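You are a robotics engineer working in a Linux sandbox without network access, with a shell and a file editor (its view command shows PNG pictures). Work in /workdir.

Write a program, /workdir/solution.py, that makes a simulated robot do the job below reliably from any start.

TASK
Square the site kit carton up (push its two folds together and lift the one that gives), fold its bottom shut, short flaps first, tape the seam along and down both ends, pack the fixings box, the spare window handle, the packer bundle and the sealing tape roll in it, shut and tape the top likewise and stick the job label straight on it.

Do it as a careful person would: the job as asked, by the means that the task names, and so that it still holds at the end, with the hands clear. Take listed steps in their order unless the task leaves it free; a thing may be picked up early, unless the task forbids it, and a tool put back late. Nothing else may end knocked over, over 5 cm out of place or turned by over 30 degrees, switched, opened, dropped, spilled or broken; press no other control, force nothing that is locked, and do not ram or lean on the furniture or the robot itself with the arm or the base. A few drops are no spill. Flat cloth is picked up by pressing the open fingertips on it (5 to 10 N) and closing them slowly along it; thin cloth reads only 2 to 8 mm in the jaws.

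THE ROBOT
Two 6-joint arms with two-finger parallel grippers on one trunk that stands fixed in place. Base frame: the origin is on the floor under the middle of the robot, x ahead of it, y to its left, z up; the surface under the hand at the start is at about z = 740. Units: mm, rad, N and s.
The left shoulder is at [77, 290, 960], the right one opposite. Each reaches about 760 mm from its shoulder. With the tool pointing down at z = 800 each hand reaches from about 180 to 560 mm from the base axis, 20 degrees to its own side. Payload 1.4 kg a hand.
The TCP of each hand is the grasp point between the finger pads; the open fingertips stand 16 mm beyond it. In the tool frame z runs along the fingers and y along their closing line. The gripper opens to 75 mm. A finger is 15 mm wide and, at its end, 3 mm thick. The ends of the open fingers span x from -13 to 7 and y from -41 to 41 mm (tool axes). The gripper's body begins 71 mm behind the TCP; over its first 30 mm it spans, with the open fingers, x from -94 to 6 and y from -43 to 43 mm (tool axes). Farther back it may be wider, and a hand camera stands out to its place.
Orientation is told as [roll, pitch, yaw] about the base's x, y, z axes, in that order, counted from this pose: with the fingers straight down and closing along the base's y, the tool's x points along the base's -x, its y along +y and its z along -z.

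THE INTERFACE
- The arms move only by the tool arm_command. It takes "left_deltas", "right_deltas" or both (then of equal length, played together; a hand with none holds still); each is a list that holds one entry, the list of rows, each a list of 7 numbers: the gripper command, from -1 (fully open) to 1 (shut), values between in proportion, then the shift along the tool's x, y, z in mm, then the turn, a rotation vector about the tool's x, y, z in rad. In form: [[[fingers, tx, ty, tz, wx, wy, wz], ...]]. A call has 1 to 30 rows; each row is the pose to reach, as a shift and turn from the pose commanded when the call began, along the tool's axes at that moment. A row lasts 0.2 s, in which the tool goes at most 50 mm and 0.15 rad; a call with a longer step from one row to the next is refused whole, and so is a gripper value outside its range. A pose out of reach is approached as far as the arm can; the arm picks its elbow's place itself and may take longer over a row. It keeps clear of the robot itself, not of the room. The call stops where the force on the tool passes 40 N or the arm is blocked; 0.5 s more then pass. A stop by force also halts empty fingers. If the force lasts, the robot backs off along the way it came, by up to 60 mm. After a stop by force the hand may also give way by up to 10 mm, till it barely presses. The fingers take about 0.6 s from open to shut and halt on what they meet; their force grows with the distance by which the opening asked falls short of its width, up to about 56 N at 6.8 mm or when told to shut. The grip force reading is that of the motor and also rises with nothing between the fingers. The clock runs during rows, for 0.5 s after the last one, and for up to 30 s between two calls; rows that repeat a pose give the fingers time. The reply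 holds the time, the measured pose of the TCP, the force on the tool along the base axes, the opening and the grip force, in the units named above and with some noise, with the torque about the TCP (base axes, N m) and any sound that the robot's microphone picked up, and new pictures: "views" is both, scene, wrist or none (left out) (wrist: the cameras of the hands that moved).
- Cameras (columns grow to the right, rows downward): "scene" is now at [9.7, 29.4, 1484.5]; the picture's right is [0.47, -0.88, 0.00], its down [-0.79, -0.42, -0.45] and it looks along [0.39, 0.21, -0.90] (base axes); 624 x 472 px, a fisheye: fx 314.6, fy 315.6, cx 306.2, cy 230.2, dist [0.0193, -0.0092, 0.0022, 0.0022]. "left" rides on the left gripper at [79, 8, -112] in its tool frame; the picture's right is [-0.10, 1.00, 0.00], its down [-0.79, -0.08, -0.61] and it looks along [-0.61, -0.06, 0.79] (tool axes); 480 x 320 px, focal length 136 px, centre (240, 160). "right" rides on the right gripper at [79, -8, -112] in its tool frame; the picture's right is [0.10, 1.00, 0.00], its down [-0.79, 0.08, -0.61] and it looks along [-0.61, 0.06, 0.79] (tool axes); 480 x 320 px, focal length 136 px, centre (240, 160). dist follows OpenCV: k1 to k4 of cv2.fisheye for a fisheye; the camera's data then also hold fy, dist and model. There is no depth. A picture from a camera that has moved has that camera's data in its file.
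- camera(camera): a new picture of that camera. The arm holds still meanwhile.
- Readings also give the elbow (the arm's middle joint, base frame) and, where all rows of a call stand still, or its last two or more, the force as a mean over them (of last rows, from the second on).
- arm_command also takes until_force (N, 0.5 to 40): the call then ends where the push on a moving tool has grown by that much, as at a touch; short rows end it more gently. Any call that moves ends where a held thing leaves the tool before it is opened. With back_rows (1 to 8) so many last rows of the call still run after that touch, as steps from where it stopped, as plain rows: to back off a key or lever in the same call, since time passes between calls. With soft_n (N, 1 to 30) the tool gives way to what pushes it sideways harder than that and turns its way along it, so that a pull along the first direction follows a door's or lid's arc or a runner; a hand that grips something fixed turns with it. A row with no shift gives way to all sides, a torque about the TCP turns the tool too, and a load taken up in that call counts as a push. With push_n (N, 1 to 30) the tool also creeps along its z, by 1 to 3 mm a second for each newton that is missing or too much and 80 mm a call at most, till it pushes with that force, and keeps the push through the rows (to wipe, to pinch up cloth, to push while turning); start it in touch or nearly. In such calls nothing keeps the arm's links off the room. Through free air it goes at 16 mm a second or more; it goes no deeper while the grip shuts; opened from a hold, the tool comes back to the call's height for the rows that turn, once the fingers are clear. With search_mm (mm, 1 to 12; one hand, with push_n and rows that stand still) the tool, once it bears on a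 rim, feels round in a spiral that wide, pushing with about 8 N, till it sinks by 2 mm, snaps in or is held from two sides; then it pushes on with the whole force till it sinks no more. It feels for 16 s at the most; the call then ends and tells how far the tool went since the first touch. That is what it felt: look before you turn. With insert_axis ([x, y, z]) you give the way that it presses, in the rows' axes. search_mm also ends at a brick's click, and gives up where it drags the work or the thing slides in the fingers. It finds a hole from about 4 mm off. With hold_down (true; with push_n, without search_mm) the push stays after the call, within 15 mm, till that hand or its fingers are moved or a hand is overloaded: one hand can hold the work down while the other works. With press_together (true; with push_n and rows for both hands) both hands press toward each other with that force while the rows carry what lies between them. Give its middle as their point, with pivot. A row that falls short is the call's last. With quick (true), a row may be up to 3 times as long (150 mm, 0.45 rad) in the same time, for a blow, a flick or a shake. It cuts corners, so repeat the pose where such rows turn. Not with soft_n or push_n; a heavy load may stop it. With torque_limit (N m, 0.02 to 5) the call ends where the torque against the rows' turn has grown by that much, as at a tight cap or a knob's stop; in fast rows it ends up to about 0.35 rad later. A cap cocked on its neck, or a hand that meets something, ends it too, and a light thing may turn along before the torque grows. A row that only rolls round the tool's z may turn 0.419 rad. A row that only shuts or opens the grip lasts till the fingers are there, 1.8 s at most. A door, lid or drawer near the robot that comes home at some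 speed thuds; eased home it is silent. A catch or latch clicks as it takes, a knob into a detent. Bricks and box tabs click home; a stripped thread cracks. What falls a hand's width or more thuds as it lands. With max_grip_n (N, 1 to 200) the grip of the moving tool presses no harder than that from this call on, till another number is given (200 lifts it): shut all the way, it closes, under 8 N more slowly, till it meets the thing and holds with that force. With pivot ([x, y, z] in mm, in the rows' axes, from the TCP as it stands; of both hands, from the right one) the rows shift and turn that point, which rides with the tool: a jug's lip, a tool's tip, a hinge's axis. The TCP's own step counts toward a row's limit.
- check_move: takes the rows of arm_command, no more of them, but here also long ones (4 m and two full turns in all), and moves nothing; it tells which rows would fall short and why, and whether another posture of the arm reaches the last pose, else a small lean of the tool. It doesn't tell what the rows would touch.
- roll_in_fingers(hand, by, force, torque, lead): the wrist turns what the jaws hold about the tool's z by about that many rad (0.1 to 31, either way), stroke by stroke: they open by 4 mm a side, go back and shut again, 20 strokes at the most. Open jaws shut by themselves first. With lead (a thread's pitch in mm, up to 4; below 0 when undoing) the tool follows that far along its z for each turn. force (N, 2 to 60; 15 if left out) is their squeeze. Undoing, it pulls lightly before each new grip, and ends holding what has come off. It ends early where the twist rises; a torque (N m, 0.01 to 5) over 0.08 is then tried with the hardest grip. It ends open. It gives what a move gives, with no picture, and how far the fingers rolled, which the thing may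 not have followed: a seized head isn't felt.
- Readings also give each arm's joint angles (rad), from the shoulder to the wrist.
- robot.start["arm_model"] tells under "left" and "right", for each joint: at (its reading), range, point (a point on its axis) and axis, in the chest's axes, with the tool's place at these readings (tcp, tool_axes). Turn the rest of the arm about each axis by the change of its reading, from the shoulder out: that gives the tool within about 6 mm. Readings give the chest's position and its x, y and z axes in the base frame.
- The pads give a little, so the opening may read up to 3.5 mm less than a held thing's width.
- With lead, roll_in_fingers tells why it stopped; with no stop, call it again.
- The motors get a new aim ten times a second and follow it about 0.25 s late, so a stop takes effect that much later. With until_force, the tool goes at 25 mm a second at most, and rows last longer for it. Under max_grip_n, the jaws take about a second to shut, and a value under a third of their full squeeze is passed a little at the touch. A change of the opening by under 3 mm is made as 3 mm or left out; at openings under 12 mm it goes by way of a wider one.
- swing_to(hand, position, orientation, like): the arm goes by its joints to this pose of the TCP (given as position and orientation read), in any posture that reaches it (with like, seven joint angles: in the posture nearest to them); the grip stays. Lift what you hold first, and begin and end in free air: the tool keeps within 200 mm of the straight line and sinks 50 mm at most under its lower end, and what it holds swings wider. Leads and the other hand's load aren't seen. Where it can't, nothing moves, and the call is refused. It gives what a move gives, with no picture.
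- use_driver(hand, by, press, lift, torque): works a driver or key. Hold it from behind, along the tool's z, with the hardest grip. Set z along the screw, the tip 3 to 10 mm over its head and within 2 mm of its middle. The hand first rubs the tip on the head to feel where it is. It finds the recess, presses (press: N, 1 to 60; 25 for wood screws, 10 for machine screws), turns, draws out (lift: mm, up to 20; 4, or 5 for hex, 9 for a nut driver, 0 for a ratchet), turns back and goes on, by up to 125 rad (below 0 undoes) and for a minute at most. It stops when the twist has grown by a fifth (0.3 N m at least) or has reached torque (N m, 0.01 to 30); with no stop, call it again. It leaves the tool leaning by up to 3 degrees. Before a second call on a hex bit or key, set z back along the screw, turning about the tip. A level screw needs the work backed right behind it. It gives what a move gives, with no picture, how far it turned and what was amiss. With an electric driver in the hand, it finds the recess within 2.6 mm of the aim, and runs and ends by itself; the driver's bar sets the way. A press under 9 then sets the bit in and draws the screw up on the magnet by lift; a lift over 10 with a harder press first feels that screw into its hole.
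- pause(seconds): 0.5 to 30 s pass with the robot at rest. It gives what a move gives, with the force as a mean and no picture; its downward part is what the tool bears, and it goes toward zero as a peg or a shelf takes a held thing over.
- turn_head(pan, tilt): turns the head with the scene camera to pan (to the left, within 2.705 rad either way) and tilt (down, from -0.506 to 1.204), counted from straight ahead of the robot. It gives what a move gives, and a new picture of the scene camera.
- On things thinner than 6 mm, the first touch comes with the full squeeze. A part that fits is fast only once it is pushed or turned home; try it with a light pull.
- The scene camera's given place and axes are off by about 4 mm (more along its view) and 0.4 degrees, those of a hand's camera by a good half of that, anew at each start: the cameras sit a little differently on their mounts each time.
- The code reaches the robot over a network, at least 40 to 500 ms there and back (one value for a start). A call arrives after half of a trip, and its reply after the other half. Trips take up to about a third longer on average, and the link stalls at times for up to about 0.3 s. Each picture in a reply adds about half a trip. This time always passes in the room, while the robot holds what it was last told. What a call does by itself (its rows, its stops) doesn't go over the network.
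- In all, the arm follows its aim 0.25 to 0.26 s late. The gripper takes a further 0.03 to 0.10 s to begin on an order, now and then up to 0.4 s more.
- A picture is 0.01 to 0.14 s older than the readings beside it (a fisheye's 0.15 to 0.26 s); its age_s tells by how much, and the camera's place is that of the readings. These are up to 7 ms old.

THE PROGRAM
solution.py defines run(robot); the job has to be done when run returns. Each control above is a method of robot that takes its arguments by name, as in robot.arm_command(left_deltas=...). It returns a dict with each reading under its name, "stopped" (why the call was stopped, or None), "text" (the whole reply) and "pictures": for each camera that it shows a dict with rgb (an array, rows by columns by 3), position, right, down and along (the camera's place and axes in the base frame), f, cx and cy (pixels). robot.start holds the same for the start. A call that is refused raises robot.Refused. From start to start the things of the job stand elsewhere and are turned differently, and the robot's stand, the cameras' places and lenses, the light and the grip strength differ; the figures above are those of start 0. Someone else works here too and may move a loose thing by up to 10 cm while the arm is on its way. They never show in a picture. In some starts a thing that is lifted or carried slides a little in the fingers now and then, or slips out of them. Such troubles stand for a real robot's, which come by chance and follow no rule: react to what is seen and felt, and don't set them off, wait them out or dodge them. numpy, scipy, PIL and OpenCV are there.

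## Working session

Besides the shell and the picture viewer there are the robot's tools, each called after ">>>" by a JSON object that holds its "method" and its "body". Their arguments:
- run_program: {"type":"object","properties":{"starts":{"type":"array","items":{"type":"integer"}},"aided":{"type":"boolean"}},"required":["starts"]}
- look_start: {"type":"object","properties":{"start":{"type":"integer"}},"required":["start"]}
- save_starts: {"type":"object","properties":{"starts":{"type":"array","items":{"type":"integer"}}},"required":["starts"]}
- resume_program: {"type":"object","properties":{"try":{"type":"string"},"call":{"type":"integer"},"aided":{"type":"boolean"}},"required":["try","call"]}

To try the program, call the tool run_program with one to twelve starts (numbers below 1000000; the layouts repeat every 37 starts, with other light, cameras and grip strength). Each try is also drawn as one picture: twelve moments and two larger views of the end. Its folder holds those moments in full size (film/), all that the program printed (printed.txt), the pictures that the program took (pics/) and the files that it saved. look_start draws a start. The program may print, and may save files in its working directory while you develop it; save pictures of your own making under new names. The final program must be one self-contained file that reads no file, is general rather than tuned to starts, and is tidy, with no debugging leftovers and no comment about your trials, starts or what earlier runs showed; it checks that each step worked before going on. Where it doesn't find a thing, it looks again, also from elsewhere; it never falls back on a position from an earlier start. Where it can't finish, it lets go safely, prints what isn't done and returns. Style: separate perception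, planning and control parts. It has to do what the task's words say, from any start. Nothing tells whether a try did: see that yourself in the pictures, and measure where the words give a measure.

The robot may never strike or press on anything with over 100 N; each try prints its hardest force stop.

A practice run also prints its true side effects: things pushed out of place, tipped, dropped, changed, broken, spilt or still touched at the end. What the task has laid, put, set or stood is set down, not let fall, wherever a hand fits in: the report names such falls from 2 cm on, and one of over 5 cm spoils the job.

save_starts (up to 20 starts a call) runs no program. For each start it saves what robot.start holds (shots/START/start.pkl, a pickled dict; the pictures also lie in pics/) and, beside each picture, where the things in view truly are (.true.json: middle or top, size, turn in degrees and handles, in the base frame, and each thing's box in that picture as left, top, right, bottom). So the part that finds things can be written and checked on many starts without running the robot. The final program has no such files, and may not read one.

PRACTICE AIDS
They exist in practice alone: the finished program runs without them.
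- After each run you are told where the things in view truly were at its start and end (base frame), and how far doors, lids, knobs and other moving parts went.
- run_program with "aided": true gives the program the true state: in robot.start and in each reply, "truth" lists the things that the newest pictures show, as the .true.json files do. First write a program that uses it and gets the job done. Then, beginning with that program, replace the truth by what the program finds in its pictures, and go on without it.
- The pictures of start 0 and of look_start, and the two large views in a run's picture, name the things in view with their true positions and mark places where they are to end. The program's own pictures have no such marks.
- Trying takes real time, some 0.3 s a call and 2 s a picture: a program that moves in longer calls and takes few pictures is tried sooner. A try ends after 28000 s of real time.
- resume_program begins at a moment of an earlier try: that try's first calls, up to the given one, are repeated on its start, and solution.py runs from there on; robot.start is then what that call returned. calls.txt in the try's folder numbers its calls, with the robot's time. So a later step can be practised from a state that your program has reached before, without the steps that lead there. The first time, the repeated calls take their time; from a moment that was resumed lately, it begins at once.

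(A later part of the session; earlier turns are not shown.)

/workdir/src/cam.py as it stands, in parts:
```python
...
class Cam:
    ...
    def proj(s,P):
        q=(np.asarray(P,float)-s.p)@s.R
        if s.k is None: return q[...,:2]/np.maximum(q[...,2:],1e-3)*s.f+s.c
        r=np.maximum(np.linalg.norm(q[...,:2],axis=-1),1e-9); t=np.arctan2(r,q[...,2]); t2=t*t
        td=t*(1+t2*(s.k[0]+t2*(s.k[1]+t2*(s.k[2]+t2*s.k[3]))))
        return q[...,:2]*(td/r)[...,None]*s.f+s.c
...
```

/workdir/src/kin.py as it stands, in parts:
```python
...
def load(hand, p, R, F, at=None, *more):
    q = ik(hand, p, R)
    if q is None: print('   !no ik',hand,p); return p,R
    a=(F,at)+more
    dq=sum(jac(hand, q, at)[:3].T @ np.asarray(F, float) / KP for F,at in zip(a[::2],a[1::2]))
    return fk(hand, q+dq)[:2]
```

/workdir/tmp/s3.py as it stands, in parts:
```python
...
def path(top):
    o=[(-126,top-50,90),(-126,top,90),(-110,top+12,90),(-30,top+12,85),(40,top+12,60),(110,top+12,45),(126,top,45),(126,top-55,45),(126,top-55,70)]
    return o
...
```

```bash
cd /workdir; cat exp_sq.py exp_turn.py exp_gunpick.py; echo ------; cat exp_tape2.py; echo -----; cat exp.py; cat src/body.py dry.py sheet.py
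```

```text
TIP=np.array([-3,0,16.])
def square(b,over=143,log=True):
    robot=b.r
    b.head(-0.2,1.0)
    b.g['left']=b.g['right']=1
    tp=lambda h:b.pose(h)[0]+b.pose(h)[1]@TIP
    t=b.T['inside']; a=rad(t['yaw']); ex=np.array([np.cos(a),np.sin(a),0]); ey=np.cross(UP,ex)
    o=np.array(t['top'])*[1,1,0]+42*ey+740*UP
    A=o-110*ex; B=o+110*ex; C=B+150*ex
    def L(p,F=0*UP,tL=35):
        RL=framey(-UP*np.cos(rad(tL))+ex*np.sin(rad(tL))+0.1*ey,-ex); return load('left',p-RL@TIP,RL,F,p)
    def Rr(p,F=0*UP,tR=12,s=0,ty=0.1):
        RR=framey(-UP*np.cos(rad(tR))-ex*np.sin(rad(tR))+ty*ey,-ex); return load('right',p-RR@(TIP+[0,0.42*s,-s]),RR,F,p)
    b.go(left=L(A-20*ex+50*UP),right=Rr(C+20*ex+50*UP))
    b.go(left=L(A-18*ex+2*UP,-3*UP),right=Rr(C+18*ex+2*UP,-3*UP),step=8)
    a=A+(tp('left')-A)*UP; c=C+(tp('right')-C)*UP
    b.go(left=L(a+10*ex,3*ex-3*UP),right=Rr(c-10*ex,-3*ex-3*UP),step=4)
    a=tp('left'); c=tp('right')
    b.go(left=L(a,18*ex-4*UP),right=Rr(c,-18*ex),step=5); a=tp('left'); c=tp('right')
    arc=lambda th:c+150*((np.cos(rad(th))-1)*ex+np.sin(rad(th))*UP)
    def at(th):
        N=np.interp(th,[0,10,30,60,105,145],[18,16,9,6,5,2]); T=np.interp(th,[0,55],[1,4])
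        e=np.cos(rad(th))*ex+np.sin(rad(th))*UP; n=np.cos(rad(th))*UP-np.sin(rad(th))*ex
        F=-N*e+T*n
        tl=np.interp(th,[40,90],[35,50]); tr=np.interp(th,[30,100],[12,-25]); s=np.interp(th,[20,70],[0,20])
        l=L(a,-(F@ex)*ex-4*UP,tl) if th<=100 else L(a-(th-100)*4*ex+(th-100)*2.5*UP,tL=50)
        return l,Rr(arc(th),F,tr,s,np.interp(th,[30,100],[0.1,0.4]))
    last=0
    for th in (12,30,60,85,100,115,130,over):
        w=[at(x) for x in np.linspace(last,th,6)]; last=th
        b.go(left=[x[0] for x in w],right=[x[1] for x in w],step=6)
        if log: b.st('th%d'%th); b.snap(tag='th%d'%th)
    b.go(right=[at(x)[1] for x in (130,110)]+[Rr(arc(100)+50*UP+20*ex,tR=0,ty=0.4)],step=10); b.snap(tag='free')
Y=np.array([0,1.0,0]); X=np.array([1.0,0,0])
SG={'left':1,'right':-1}
def tipof(b,h): return b.pose(h)[0]+b.pose(h)[1]@TIP
def both(b,f,ts,**kw): return b.go(left=[f('left',t) for t in ts],right=[f('right',t) for t in ts],**kw)
def quarter(b,c0,e0,c1,e1,z1,F=7):
    def clamp(h,c,e,p,out=0,F=0):
        s=SG[h]; f=np.cross(e,UP); d=np.cos(p)*f-np.sin(p)*UP; R=framey(-s*e+d,e); P=c+s*(113.5+out)*e
        return load(h,P-R@TIP,R,-s*F*e,P)
    both(b,lambda h,t:clamp(h,c0+t*UP,e0,rad(35),40),[130,0]); b.st('beside')
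    both(b,lambda h,t:clamp(h,c0,e0,rad(35),0,F),[0],step=5); b.st('squeeze'); b.snap(tag='squeeze')
    def at(h,t):
        c=c0+(c1-c0)*t; c[2]=np.interp(t,[0,.2,.5,.8,1],[c0[2],880,905,900,z1]); 
        return clamp(h,c,unit(e0+(e1-e0)*t),rad(np.interp(t,[0,0.1,0.9,1],[35,35,125,125])),0,F)
    both(b,at,np.linspace(0,.5,6),step=10,astep=0.06); b.snap(tag='mid')
    both(b,at,np.linspace(.5,1,6),step=10,astep=0.06); b.st('down'); b.snap(tag='down')
    c=c1*[1,1,0]+z1*UP
    both(b,lambda h,t:clamp(h,c,e1,rad(125),25),[0],step=6)
    both(b,lambda h,t:clamp(h,c+t[0]*UP,e1,rad(t[1]),60),[(0,120),(60,80)]); b.snap(tag='free')
def shorts(b,c,e,zh,over=135):
    f=np.cross(e,UP)
    def at(h,phi,r=58,F=0,gap=0):
        s=SG[h]; a=rad(phi); n=np.cos(a)*s*e+np.sin(a)*UP; u=np.cos(a)*UP-np.sin(a)*s*e
        P=c*[1,1,0]+zh*UP+110*s*e+r*u+(5+gap)*n-20*f; tl=rad(np.interp(phi,[0,60,130],[50,35,18]))
        R=framey(-np.cos(tl)*UP-np.sin(tl)*s*e,e); return load(h,P-R@TIP,R,-F*n,P)
    both(b,lambda h,t:at(h,0,gap=25),[0]); b.st('ready')
    last=0
    for ph in (45,90,over):
        both(b,lambda h,t:at(h,t,F=min(2,t/20)),np.linspace(last,ph,5),step=6); b.st('ph%d'%ph); b.snap(tag='ph%d'%ph); last=ph
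    both(b,lambda h,t:at(h,t,gap=5),[110,80,50],step=10); both(b,lambda h,t:at(h,30,r=90,gap=60),[0]); b.snap(tag='free')
def jgo(b,h,p,R,n=10,**kw):
    q0=ik(h,*b.cmd[h]); q1=ik(h,p,R)
    return b.go(**{h:[fk(h,q0+(q1-q0)*k/n)[:2] for k in range(1,n+1)]},**kw)
def dirv(d): return np.array([np.cos(rad(d)),np.sin(rad(d)),0])
def carton(b):
    t=b.T['inside']; return np.array(t['top'])*[1,1,0], t['yaw']+180
def yaw_by_pinch(b,c0,a0,c1,a1,ztop):
    def at(t,up=0):
        c=c0+(c1-c0)*t; e=dirv(a0+(a1-a0)*t); n=np.cross(UP,e)
        R=framey(-UP,-n); return c+77*n+(ztop-12+up)*UP,R
    b.grip(right=45); jgo(b,'right',*at(0,45)); b.go(right=at(0),step=10); b.st('over flap')
    b.grip(right=0,n=5,max_grip_n=20); b.st('pinched')
    b.go(right=[at(t,6) for t in np.linspace(0,1,9)]+[at(1,-3)],step=10,astep=0.07); b.st('yawed')
    b.grip(right=45); b.go(right=at(1,45)); b.snap(tag='yawed')
def longs(b,c,a,zh,over=105,F=5):
    e=dirv(a); m=np.cross(e,UP)
    def at(h,phi,r=56,F=0,gap=0):
        s=SG[h]; a=rad(phi); n=np.cos(a)*s*m+np.sin(a)*UP; u=np.cos(a)*UP-np.sin(a)*s*m
        P=c+zh*UP+75*s*m+r*u+(5+gap)*n; tl=rad(np.interp(phi,[0,90],[55,40]))
        R=framey(-np.cos(tl)*UP-np.sin(tl)*s*m,m); return load(h,P-R@TIP,R,-F*n,P)
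    b.grip(left=0,right=0)
    both(b,lambda h,t:at(h,0,r=t,gap=40),[110,56]); b.st('ready')
    last=0
    for ph,f in ((45,4),(90,F),(over,F+3)):
        both(b,lambda h,t:at(h,t,F=min(f,t/10)),np.linspace(last,ph,5),step=6); b.st('ph%d'%ph); b.snap(tag='ph%d'%ph); last=ph
    both(b,lambda h,t:at(h,t,gap=5),[80,50,25],step=10); both(b,lambda h,t:at(h,20,r=90,gap=70),[0]); b.snap(tag='free')
def yawm(a): return rot([0,0,a])
def pick_gun(b):
    b.head(-0.6,1.0)
    b.go(right=(np.array([300,-330,980.]),rpy([0,0,-0.3])),left=(np.array([300,380,1000.]),rpy([0,0,0.3]))); b.snap()
    t=b.T['red tape gun']; c=np.array(t['centre']); G=yawm(rad(t['yaw'])); print(c,t['yaw'])
    def tool(c,G,grip,up=0,W=0): return load('right',c+G@grip[0]+up*UP,G@grip[1],W*UP,c+G@[15,0,0]+up*UP)
    g1=gun_grip(rad(25),-65)
    b.go(right=tool(c,G,g1,80)); b.go(right=tool(c,G,g1,-5),step=10); b.grip(right=0,n=4); b.st('gripped')
    c2=c+[-90,10,0]; az=np.arctan2(c2[1]+300-100,c2[0]-60-60)
    G2=yawm(az+rad(82)); print('turn to',np.degrees(az)+82)
    b.go(right=[tool(c,G,g1,0,5),tool(c,G,g1,25,5),tool(c2,G2,g1,25,5),tool(c2,G2,g1,0,5),tool(c2,G2,g1,-5,0)],step=10,astep=0.08); b.st('turned')
    b.grip(right=70); b.go(right=tool(c2,G2,g1,110)); b.snap()
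    t=b.T['red tape gun']; c=np.array(t['centre']); G=yawm(rad(t['yaw'])); print(c,t['yaw'])
    g2=gun_grip(0,-52,True); p,R=tool(c,G,g2,110); print(ik('right',p,R))
    q0=ik('right',*b.cmd['right']); q1=ik('right',p,R)
    b.go(right=[fk('right',q0+(q1-q0)*k/8)[:2] for k in range(1,9)]); b.snap('right','rev')
    b.go(right=tool(c,G,g2,-5),step=10); b.grip(right=0,n=4); b.st('gripped'); b.snap('right','held')
    b.go(right=[tool(c,G,g2,0,5),tool(c,G,g2,150,5)],step=15); b.st('lifted')
    return g2
def jgo(b,h,p,R,n=10,**kw):
    q0=ik(h,*b.cmd[h]); q1=ik(h,p,R)
    return b.go(**{h:[fk(h,q0+(q1-q0)*k/n)[:2] for k in range(1,n+1)]},**kw)
------
def s_quarter(b):
    t=b.T['inside']; a=rad(t['yaw']); ex=np.array([np.cos(a),np.sin(a),0]); ey=np.cross(UP,ex)
    c=np.array(t['top'])+42*ey
    b.go(left=(np.array([380,250,950.]),rpy([-0.5,0,0])),right=(np.array([380,-250,980.]),rpy([0.5,0,0])))
    quarter(b,c,-ex,np.array([390,0,0.]),Y,864)
def s_creep(b):
    c,a=carton(b); e=dirv(a); zh=914; f=np.cross(e,UP)
    def at(h,phi,r=58,F=0,gap=0):
        s=SG[h]; a=rad(phi); n=np.cos(a)*s*e+np.sin(a)*UP; u=np.cos(a)*UP-np.sin(a)*s*e
        P=c*[1,1,0]+zh*UP+110*s*e+r*u+(5+gap)*n-20*f; tl=rad(np.interp(phi,[0,60,130,170],[50,35,18,5]))
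        R=framey(-np.cos(tl)*UP-np.sin(tl)*s*e,e); return load(h,P-R@TIP,R,-F*n,P)
    both(b,lambda h,t:at(h,0,gap=25),[0]); b.st('ready')
    both(b,lambda h,t:at(h,t,F=min(3,t/15)),np.linspace(0,90,9),step=6); b.st('90'); b.snap(tag='90')
    for k in range(2): b.wait(15); b.st('held'); b.snap(tag='held')
    both(b,lambda h,t:at(h,t,gap=15),[60,20],step=25); b.snap(tag='free'); b.wait(2); b.snap(tag='free'); b.wait(10); b.snap(tag='free')
    for ov,hold in ((135,0),(135,0),(135,30),(160,0)):
        both(b,lambda h,t:at(h,t,F=3),np.linspace(40,ov,9),step=6); b.st('%d'%ov); b.snap(tag='%d'%ov)
        if hold: b.wait(hold); b.st('held'); b.snap(tag='held')
        both(b,lambda h,t:at(h,t,gap=15),[100,70,40],step=25); b.snap(tag='free'); b.wait(2); b.snap(tag='free'); b.wait(10); b.snap(tag='free')
    print(b.last['left_position'],b.cmd['left'][0],b.guess('left')[0],b.cmd['right'][0],b.guess('right')[0])
    for k,v in b.T.items(): print(v)

def s_yaw(b):
    c0,a0=carton(b); a0=(a0%180); c1=np.array([412,0,0.]); a1=-12; ztop=988
    def at(t,up=0):
        c=c0+(c1-c0)*t; e=dirv(a0+(a1-a0)*t); n=np.cross(UP,e)
        R=framey(-UP*np.cos(rad(35))+e*np.sin(rad(35)),n); return c-77*n-70*e+(ztop-14+up)*UP,R
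    b.go(left=(np.array([330,300,1000.]),rpy([-0.6,0,0])))
    b.grip(right=50); jgo(b,'right',*at(0,38)); b.go(right=at(0),step=10); b.st('over flap')
    b.grip(right=0,n=5,max_grip_n=20); b.st('pinched')
    b.go(right=[at(t,4) for t in np.linspace(0,1,9)]+[at(1,-3)],step=10,astep=0.07); b.st('yawed')
    b.grip(right=50); b.go(right=at(1,38)); b.snap(tag='yawed')
def s_longs(b):
    if DRY: b.T['inside']=dict(top=[410,-10,906],yaw=-10)
    c,a=carton(b); e=dirv(a); e*=np.sign(e[0]); m=np.cross(UP,e); zh=914; b.v.update(c=c,e=e,m=m)
    def at(h,y,z,tl,F=0*UP,x=0):
        s=SG[h]; P=c+(zh+z)*UP+y*s*m+x*e; tl=rad(tl)
        R=framey(-np.cos(tl)*UP-np.sin(tl)*s*m+0.5*e,m); return load(h,P-R@TIP,R,-F[0]*s*m-F[2]*UP,P)
    b.grip(left=0,right=0,max_grip_n=200)
    X={'left':-20,'right':-20}; V=lambda a,c:np.array([a,0,c])
    both(b,lambda h,t:at(h,115,t,25,x=-20),[100,52]); b.st('ready')
    both(b,lambda h,t:at(h,t[0],52,t[1],V(t[2],0),-20),[(78,15,2),(65,15,6),(25,28,4)],step=5); b.st('broke'); b.snap(tag='broke')
    both(b,lambda h,t:at(h,t[0],t[1],35,V(t[2],4),-20+t[3]*(X[h]+20)),[(26,30,2,0.5),(22,6,0,1)],step=6); b.st('shut'); b.snap(tag='shut')
    b.wait(10)
    both(b,lambda h,t:at(h,t[0],t[1],35,x=X[h]),[(28,30),(40,62),(110,85)],step=8); b.snap(tag='free')
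    b.go(left=(np.array([330,250,1000.]),rpy([-0.6,0,0])))
def hold(b,x,y,up=0,F=0,lean=0):
    c,e,m=(b.v[k] for k in 'cem'); P=c+x*e+y*m+(920+up)*UP
    R=framey(-UP+0.75*e-lean*m,m); return load('left',P-R@TIP,R,-F*UP,P)
def s_gun(b):
    b.head(-0.6,1.0)
    jgo(b,'right',np.array([300,-330,980.]),rpy([0,0,-0.3])); b.snap()
    b.T['red tape gun']=dict(centre=[494,-465,769],yaw=3)
    t=b.T['red tape gun']; c=np.array(t['centre']); G=yawm(rad(t['yaw'])); print(c,t['yaw'])
    def tool(c,G,grip,up=0,W=0): return load('right',c+G@grip[0]+up*UP,G@grip[1],W*UP,c+G@[15,0,0]+up*UP)
    g1=gun_grip(rad(25),-65); b.grip(right=70)
    b.go(right=tool(c,G,g1,80)); b.go(right=tool(c,G,g1,-5),step=10); b.grip(right=0,n=4); b.st('gripped')
    c2=c+[-90,10,0]; az=np.arctan2(c2[1]+300-100,c2[0]-60-60)
    G2=yawm(az+rad(82)); print('turn to',np.degrees(az)+82)
    b.go(right=[tool(c,G,g1,0,5),tool(c,G,g1,25,5),tool(c2,G2,g1,25,5),tool(c2,G2,g1,0,5),tool(c2,G2,g1,-5,0)],step=10,astep=0.08); b.st('turned')
    b.grip(right=70); b.go(right=tool(c2,G2,g1,110)); b.snap()
    if DRY or 1: b.T['red tape gun']=dict(centre=c2,yaw=np.degrees(az)+82)
    t=b.T['red tape gun']; c=np.array(t['centre']); G=yawm(rad(t['yaw'])); print(c,t['yaw'])
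    g2=gun_grip(rad(15),-55,True); p,R=tool(c,G,g2,110); print(ik('right',p,R))
    jgo(b,'right',p,R)
    b.go(right=tool(c,G,g2,-5),step=10); b.grip(right=0,n=4); b.st('gripped'); b.snap('right','held')
    b.go(right=[tool(c,G,g2,0,5),tool(c,G,g2,150,5)],step=15); b.st('lifted'); b.v['grip']=g2
def gun(b,s,h,beta,F=0*UP,y=0):
    c,e,m=(b.v[k] for k in 'cem'); t=-e; G=gun_axes(t,rad(beta)); P=c+s*t+h*UP+y*m+b.v.get('off',0)
    p,R=gun_tool(P,G,b.v['grip']); return load('right',p,R,F,P,5*UP,P+G@([15,0,0]-ROLLER))
def guntruth(b):
    b.snap(); t=b.T['red tape gun']; p,R=b.pose('right'); G=R@b.v['grip'][1].T
    print('  gun',t['centre'],t.get('yaw'),t.get('tilt'),t.get('handles'),'model',p-G@b.v['grip'][0],p+G@([-94,-16.5,0]-b.v['grip'][0]),'roller',p+G@(ROLLER-b.v['grip'][0]))
def s_hold(b):
    b.head(-0.1,1.0); c,a=carton(b); e=dirv(a); e*=np.sign(e[0]); b.v.update(c=c,e=e,m=np.cross(UP,e))
    b.grip(left=64); b.go(left=[hold(b,25,60,up=75),hold(b,25,-8,up=65)]); b.snap('left','above')
    b.go(left=[hold(b,25,-8,up=20,F=4),hold(b,25,-8,F=15)],step=6); b.st('held'); b.snap('left','held')
    c,a=carton(b); e=dirv(a); e*=np.sign(e[0]); b.v.update(c=c,e=e,m=np.cross(UP,e))
def s_ready(b):
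    jgo(b,'right',*gun(b,-150,950,60,y=-90),n=14); b.st('side'); guntruth(b)
    b.go(right=[gun(b,-165,940,65,y=-40),gun(b,-160,868,88)]); b.st('behind'); guntruth(b); b.snap('left','behind')
def roller(b):
    p,R=b.pose('right'); G=R@b.v['grip'][1].T; c,e,m=(b.v[k] for k in 'cem'); P=p+G@(ROLLER-b.v['grip'][0]); t=-e
    return np.array([(P-c)@t,(P-c)@m,P[2]]),np.degrees(np.arctan2(-G[2,0],-G[:,0]@t)),np.degrees(np.arcsin(G[2,2])),np.degrees(np.arcsin(G[:,2]@t))
def push(b):
    p,R=b.pose('right'); G=R@b.v['grip'][1].T; c,e,m=(b.v[k] for k in 'cem'); at=lambda x:p+G@(x-b.v['grip'][0])
    F=b.feel('right',at(ROLLER),5*UP,at(np.array([15,0,0]))); return np.array([-F@e,F@m,F[2]])
def servo(b,s,h,beta,a=None,N=0,tag=''):
    "a: 0 first wall, 90 top, 180 second wall"
    c,e,m=(b.v[k] for k in 'cem'); B=np.array([-e,m,UP]).T
    F=np.zeros(3)
    if a is not None:
        a=rad(a); n=np.array([np.cos(a),0,-np.sin(a)]); t=np.array([np.sin(a),0,np.cos(a)])
        b.v['T']=T=np.clip(0.5*b.v.get('T',0)+0.5*push(b)@t,0,12); F=N*n+T*t
    b.v['y']=y=np.clip(b.v.get('y',0)-0.4*roller(b)[0][1],-25,25) if tag!='seek' else 0
    b.go(right=gun(b,s,h,beta,B@F,y),step=5,astep=0.04)
    r=roller(b); print('  #%d %s aim %.0f %.0f b%.0f | at'%(b.n,tag,s,h,beta),r[0].round(),'b%.0f roll%.0f yaw%.0f'%r[1:],'push',push(b).round(1),'L',b.pose('left')[0].round(),b.last.get('heard',''))
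    return r[0]
def s_first(b):
    s=-160
    while s<-80:
        s+=8; r=servo(b,s,868,88,tag='seek')
        if push(b)[0]>2.0 or DRY: break
    r=servo(b,r[0],868,88,0,4,'press'); s0=r[0]; b.v['s0']=s0; guntruth(b)
    h=868
    while h<912: h+=8; r=servo(b,s0,h,88,0,3,'up')
    for a in (30,60,90): r=servo(b,s0+12-12*np.cos(rad(a)),916+12*np.sin(rad(a)),88-a/20,a,3+a/30,'corner')
    guntruth(b)
    for k in range(3): r=servo(b,s0+20+8*k,928,83,90,6,'top')
    guntruth(b); b.snap('left','top')
def s_side(b):
    b.go(left=hold(b,25,-8,up=25),step=10); b.snap(tag='released'); b.grip(left=0)
    b.go(left=[hold(b,0,45,up=25,lean=0.9),hold(b,0,45,F=15,lean=0.9)],step=8); b.st('side'); b.snap(tag='side'); b.snap('left','side')
def s_along(b):
    s=b.v['s0']+36; s1=b.v['s0']+227+12
    while s<s1-30:
        s+=15; r=servo(b,s,928,np.interp(s,[-90,-40,60],[83,75,48]),90,6,'along')
    guntruth(b); b.snap('left','along')
def run(robot):
    b=Bot(robot)
    b.do('square',square,log=False); b.do('quarter',s_quarter); b.do('creep',s_creep); b.do('yaw',s_yaw); b.do('longs',s_longs)
    b.do('gun',s_gun); b.do('hold',s_hold); b.do('ready',s_ready); b.do('first',s_first); b.do('side',s_side); b.do('along',s_along)
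-----
def run(robot):
    b=Bot(robot); rng=np.random.default_rng(1); b.head(0,1.0)
    its=[np.array(b.T[n]['centre']) for n in ('fixings box','packer bundle','sealing tape roll','spare window handle') if n in b.T]; mid=np.mean(its,0)
    for h,o in (('left','right'),('right','left')):
        jgo(b,o,np.array([250,-400*SG[h],1000.]),rpy([0,-0.3,0])); k=0
        while k<26:
            p=np.array([rng.uniform(280,520),rng.uniform(-120,330) if h=='left' else rng.uniform(-200,150),rng.uniform(880,1020)])
            z=unit(unit(mid-p)+rng.normal(size=3)*0.3); R=frame(z,-X-0.3*UP)@rot([0,0,rng.uniform(-1.3,1.3)])
            if margin(h,p,R)<0.2 or z[2]>-0.4 or (p+R@[90,0,-120])[2]<860: continue
            jgo(b,h,p,R,step=45,astep=0.14); b.snap(h,h); k+=1
# spheres: (x, y, z, r) in the tool frame
def hand_spheres(opening=0):
    o=opening/2; S=[]
    for s in (1,-1):
        S+=[(-3,s*(o+1),9,7),(-6,s*(o+3),-5,10),(-10,s*(o+6),-22,14),(-20,s*(o+10),-42,21),(-48,s*(o+6),-52,20)]
        S+=[(x,s*22,-80,28) for x in (-18,-70)]
    S+=[(-44,0,z,32) for z in (-115,-140,-165)]+[(90,0,-120,17),(60,0,-118,8),(35,0,-116,8),(10,0,-114,10)]
    return np.array(S,float)
def arm_spheres(hand,q,opening=0):
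    p,R,P,A=fk(hand,q); H=hand_spheres(opening); C=[p+H[:,:3]@R.T]; r=[H[:,3]]
    x0=-A[4]*(1 if hand=='left' else -1); way=unit(P[4]-P[3])
    fore=P[3]-P[2]; f=unit(fore); n=np.cross(f,A[1]); 
    C.append(np.array([P[4]-x0*d+way*e for d,e in ((35,0),(62,0),(62,-35),(35,-60))]+[P[3]])); r.append(np.array([32,32,28,30,40.]))
    C.append(np.array([P[2]+fore*t+n*30*(1-t) for t in np.linspace(0,0.85,7)])); r.append(np.array([58,52,42,36,34,34,34.]))
    C.append(np.array([P[1]+(P[2]-P[1])*t for t in np.linspace(0,0.85,6)])); r.append(np.array([55,45,42,42,45,52.]))
    return np.vstack(C),np.concatenate(r)
GUN=np.array([(u,-16.5,0,17) for u in (-140,-115,-90,-65,-40)]+[(31.5+26*np.cos(a),7+26*np.sin(a),0,33) for a in np.arange(6)*np.pi/3]+[(-15,-5,-10,28),(100,-25,0,28),(125,-40,14,14),(125,-40,-14,14)],float)
def gap(a,b): return (np.linalg.norm(a[0][:,None]-b[0][None],axis=-1)-a[1][:,None]-b[1][None]).min()
def box_gap(a,c,E,half):
    d=np.abs((a[0]-c)@E)-half
    return (np.linalg.norm(np.maximum(d,0),axis=1)+np.minimum(d.max(1),0)-a[1]).min()
#!/usr/bin/env python3
"""dry run of solution.py with an ideal robot (needs RESUME)"""
import sys,os,numpy as np
G={}; exec(open('solution.py').read(),G); os.makedirs('tmp/dry',exist_ok=True); os.chdir('tmp/dry')
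import pickle; G['DRY']=True
d=pickle.loads(G['RESUME'])
class Fake:
    class Refused(Exception): pass
    def __init__(s): s.P=dict(d['cmd']); s.start=s.rep()
    def rep(s,**k):
        r=dict(stopped=None,pictures={c:{} for c in('scene','left','right')},truth=[])
        for h,(p,R) in s.P.items(): r.update({h+'_position':p,h+'_orientation':G['to_rpy'](R),h+'_force':np.zeros(3),h+'_torque':np.zeros(3),h+'_opening':0,h+'_joint angles':np.insert(G['ik'](h,p,R),2,0)})
        return r
    def arm_command(s,**k):
        for h in s.P:
            if h+'_deltas' in k:
                r=np.array(k[h+'_deltas'][0][-1]); p,R=s.P[h]; s.P[h]=(p+R@r[1:4],R@G['rot'](r[4:]))
        return s.rep()
    camera=pause=turn_head=lambda s,**k:s.rep()
G['Bot'].st=lambda s,tag='':print('-',tag)
G['Bot'].snap=lambda s,*a,**k:None
G['run'](Fake())
#!/usr/bin/env python3
"""sheet.py run cols scale sel [crop]  -- log.pkl pictures; sel like 0,2,5-8 or tags"""
import sys,pickle,glob
from PIL import Image, ImageDraw
run=sorted(glob.glob('runs/%s*'%sys.argv[1]))[-1] if sys.argv[1]!='last' else sorted(glob.glob('runs/*'))[-1]
L=pickle.load(open(run+'/log.pkl','rb')); cols=int(sys.argv[2]); sc=float(sys.argv[3])
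idx=[]
for a in sys.argv[4].split(','):
    if a=='all': idx+=range(len(L))
    elif a.isdigit(): idx.append(int(a))
    elif a[0].isdigit() and '-' in a: x,y=a.split('-'); idx+=range(int(x),min(len(L),int(y)+1))
    else: idx+=[i for i,e in enumerate(L) if e['tag'].startswith(a)]
crop=tuple(map(int,sys.argv[5].split(','))) if len(sys.argv)>5 else (150,60,510,330)
W,H=int((crop[2]-crop[0])*sc),int((crop[3]-crop[1])*sc)
M=Image.new('RGB',(W*min(cols,len(idx)),H*(-(-len(idx)//cols))))
for k,i in enumerate(idx):
    im=Image.fromarray(L[i]['pic']['rgb'])
    if L[i]['cam']=='scene': im=im.crop(crop).resize((W,H),Image.LANCZOS)
    else:
        im=im.crop((60,0,420,int(360*H/W))).rotate(180).resize((W,H),Image.LANCZOS)
    ImageDraw.Draw(im).text((2,2),'%d %s'%(i,L[i]['tag']),fill=(255,0,255))
    M.paste(im,(k%cols*W,k//cols*H))
M.save('tmp/m.png')
```

```bash
cd /workdir; python3 -c "
import pickle
L=pickle.load(open('runs/035_start24/log.pkl','rb'))
print(len(L)); e=L[3]
print(e['pic'].keys()); print({k:v for k,v in e['pic'].items() if k!='rgb'})
for t in e['truth']: print(t)
print(e['last'].keys())
"; ls runs | tail -12
```

```text
52
dict_keys(['position', 'right', 'down', 'along', 'f', 'cx', 'cy', 'age_s', 'rgb'])
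{'position': array([ 252.7,  298.2, 1054.9]), 'right': array([ 0.5658,  0.8132, -0.1364]), 'down': array([ 0.5023, -0.2086,  0.8391]), 'along': array([ 0.654 , -0.5433, -0.5265]), 'f': 136.0, 'cx': 240.0, 'cy': 160.0, 'age_s': 0.098}
{'name': 'fixings box', 'centre': [340.0, 43.0, 756.0], 'size': [110.0, 50.0, 32.0], 'yaw': 2.0, 'tilt': 0, 'foot_top_z': [740.0, 772.0]}
{'name': 'site kit carton inside', 'top': [468.0, -187.0, 818.0], 'size': [208.0, 138.0], 'yaw': -79.0}
{'name': 'spare window handle', 'centre': [470.0, 42.0, 749.0], 'size': [142.0, 40.0, 18.0], 'yaw': -65.0, 'tilt': 0, 'foot_top_z': [740.0, 758.0]}
{'name': 'packer bundle', 'centre': [404.0, 283.0, 752.0], 'size': [100.0, 29.0, 24.0], 'yaw': 176.0, 'tilt': 0, 'foot_top_z': [740.0, 764.0]}
{'name': 'sealing tape roll', 'centre': [388.0, 173.0, 750.0], 'size': [54.0, 54.0, 20.0], 'yaw': 147.0, 'tilt': 0, 'foot_top_z': [740.0, 760.0]}
{'name': 'job label', 'centre': [635.0, 47.0, 815.0], 'size': [76.0, 114.0, 0.0], 'yaw': -68.0, 'tilt': 0, 'foot_top_z': [814.0, 816.0]}
{'name': 'site kit carton back bottom flap', 'centre': [454.0, -342.0, 751.0], 'handles': [[432.0, -383.0, 751.0]], 'moves': 'turns', 'axis': [0.2, -0.98, 0.0], 'pivot': [491.0, -335.0, 751.0], 'now': 0.0, 'shut_open': [90.0, 0.0]}
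{'name': 'site kit carton front bottom flap', 'centre': [425.0, -195.0, 742.0], 'handles': [[388.0, -166.0, 742.0]], 'moves': 'turns', 'axis': [-0.2, 0.98, 0.0], 'pivot': [462.0, -188.0, 742.0], 'now': 0.0, 'shut_open': [90.0, 0.0]}
{'name': 'site kit carton left bottom flap', 'centre': [421.0, -160.0, 748.0], 'handles': [[397.0, -189.0, 749.0]], 'moves': 'turns', 'axis': [0.2, -0.98, 0.03], 'pivot': [459.0, -152.0, 748.0], 'now': 0.0, 'shut_open': [90.0, 0.0]}
{'name': 'site kit carton back wall', 'centre': [539.0, -325.0, 751.0], 'moves': 'turns', 'axis': [-0.98, -0.2, 0.0], 'pivot': [560.0, -433.0, 749.0], 'now': 178.0, 'shut_open': [90.0, 0.0]}
{'name': 'label feeder', 'centre': [659.0, 57.0, 777.0], 'size': [120.0, 118.0, 75.0], 'yaw': -68.0, 'tilt': 0, 'foot_top_z': [740.0, 815.0]}
{'name': 'site kit carton left wall', 'centre': [502.0, -144.0, 748.0], 'moves': 'turns', 'axis': [-0.98, -0.2, 0.0], 'pivot': [517.0, -217.0, 749.0], 'now': 2.0, 'shut_open': [90.0, 0.0]}
dict_keys(['stopped', 'text', 'clock', 'left_position', 'left_orientation', 'left_force', 'left_torque', 'left_opening', 'left_gripper_force', 'left_joint angles', 'left_elbow', 'right_position', 'right_orientation', 'right_force', 'right_torque', 'right_opening', 'right_gripper_force', 'right_joint angles', 'right_elbow', "left joints allow a turn about the tool's z of", 'chest position', 'chest axes', 'head pan, tilt', 'truth'])
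026_start3
027_start3
028_start3
029_start3
030_start3
031_start3
032_start3
033_start3
034_start3
035_start14
035_start24
035_start57
```

```bash
cd /workdir; python3 -c "
import pickle, numpy as np, cv2
from PIL import Image
import sys; sys.path.insert(0,'src')
from cam import Cam
L=pickle.load(open('runs/035_start24/log.pkl','rb'))
print(any('box' in t for e in L for t in e['truth']))
ims=[]
for i in (0,3,7,12,28,33):
    e=L[i]; c=Cam(e['pic']); im=e['pic']['rgb'].copy()
    im=cv2.resize(im,None,fx=1.5,fy=1.5,interpolation=cv2.INTER_CUBIC)
    for t in e['truth']:
        if 'size' in t and len(t['size'])==3:
            a=np.radians(t['yaw']); ex=np.array([np.cos(a),np.sin(a),0]); ey=np.array([-ex[1],ex[0],0]); s=np.array(t['size'])/2
            P=np.array([np.array(t['centre'])+i*s[0]*ex+j*s[1]*ey+[0,0,s[2]] for i,j in ((1,1),(1,-1),(-1,-1),(-1,1))])
            uv=(c.proj(P)+.5)*1.5-.5
            cv2.polylines(im,[(uv*16).astype(np.int32)],True,(255,0,255),1,cv2.LINE_AA,4)
    ims.append(im)
Image.fromarray(np.vstack([np.hstack(ims[i:i+2]) for i in (0,2,4)])).save('tmp/m.png')
"
```

```text
False
```

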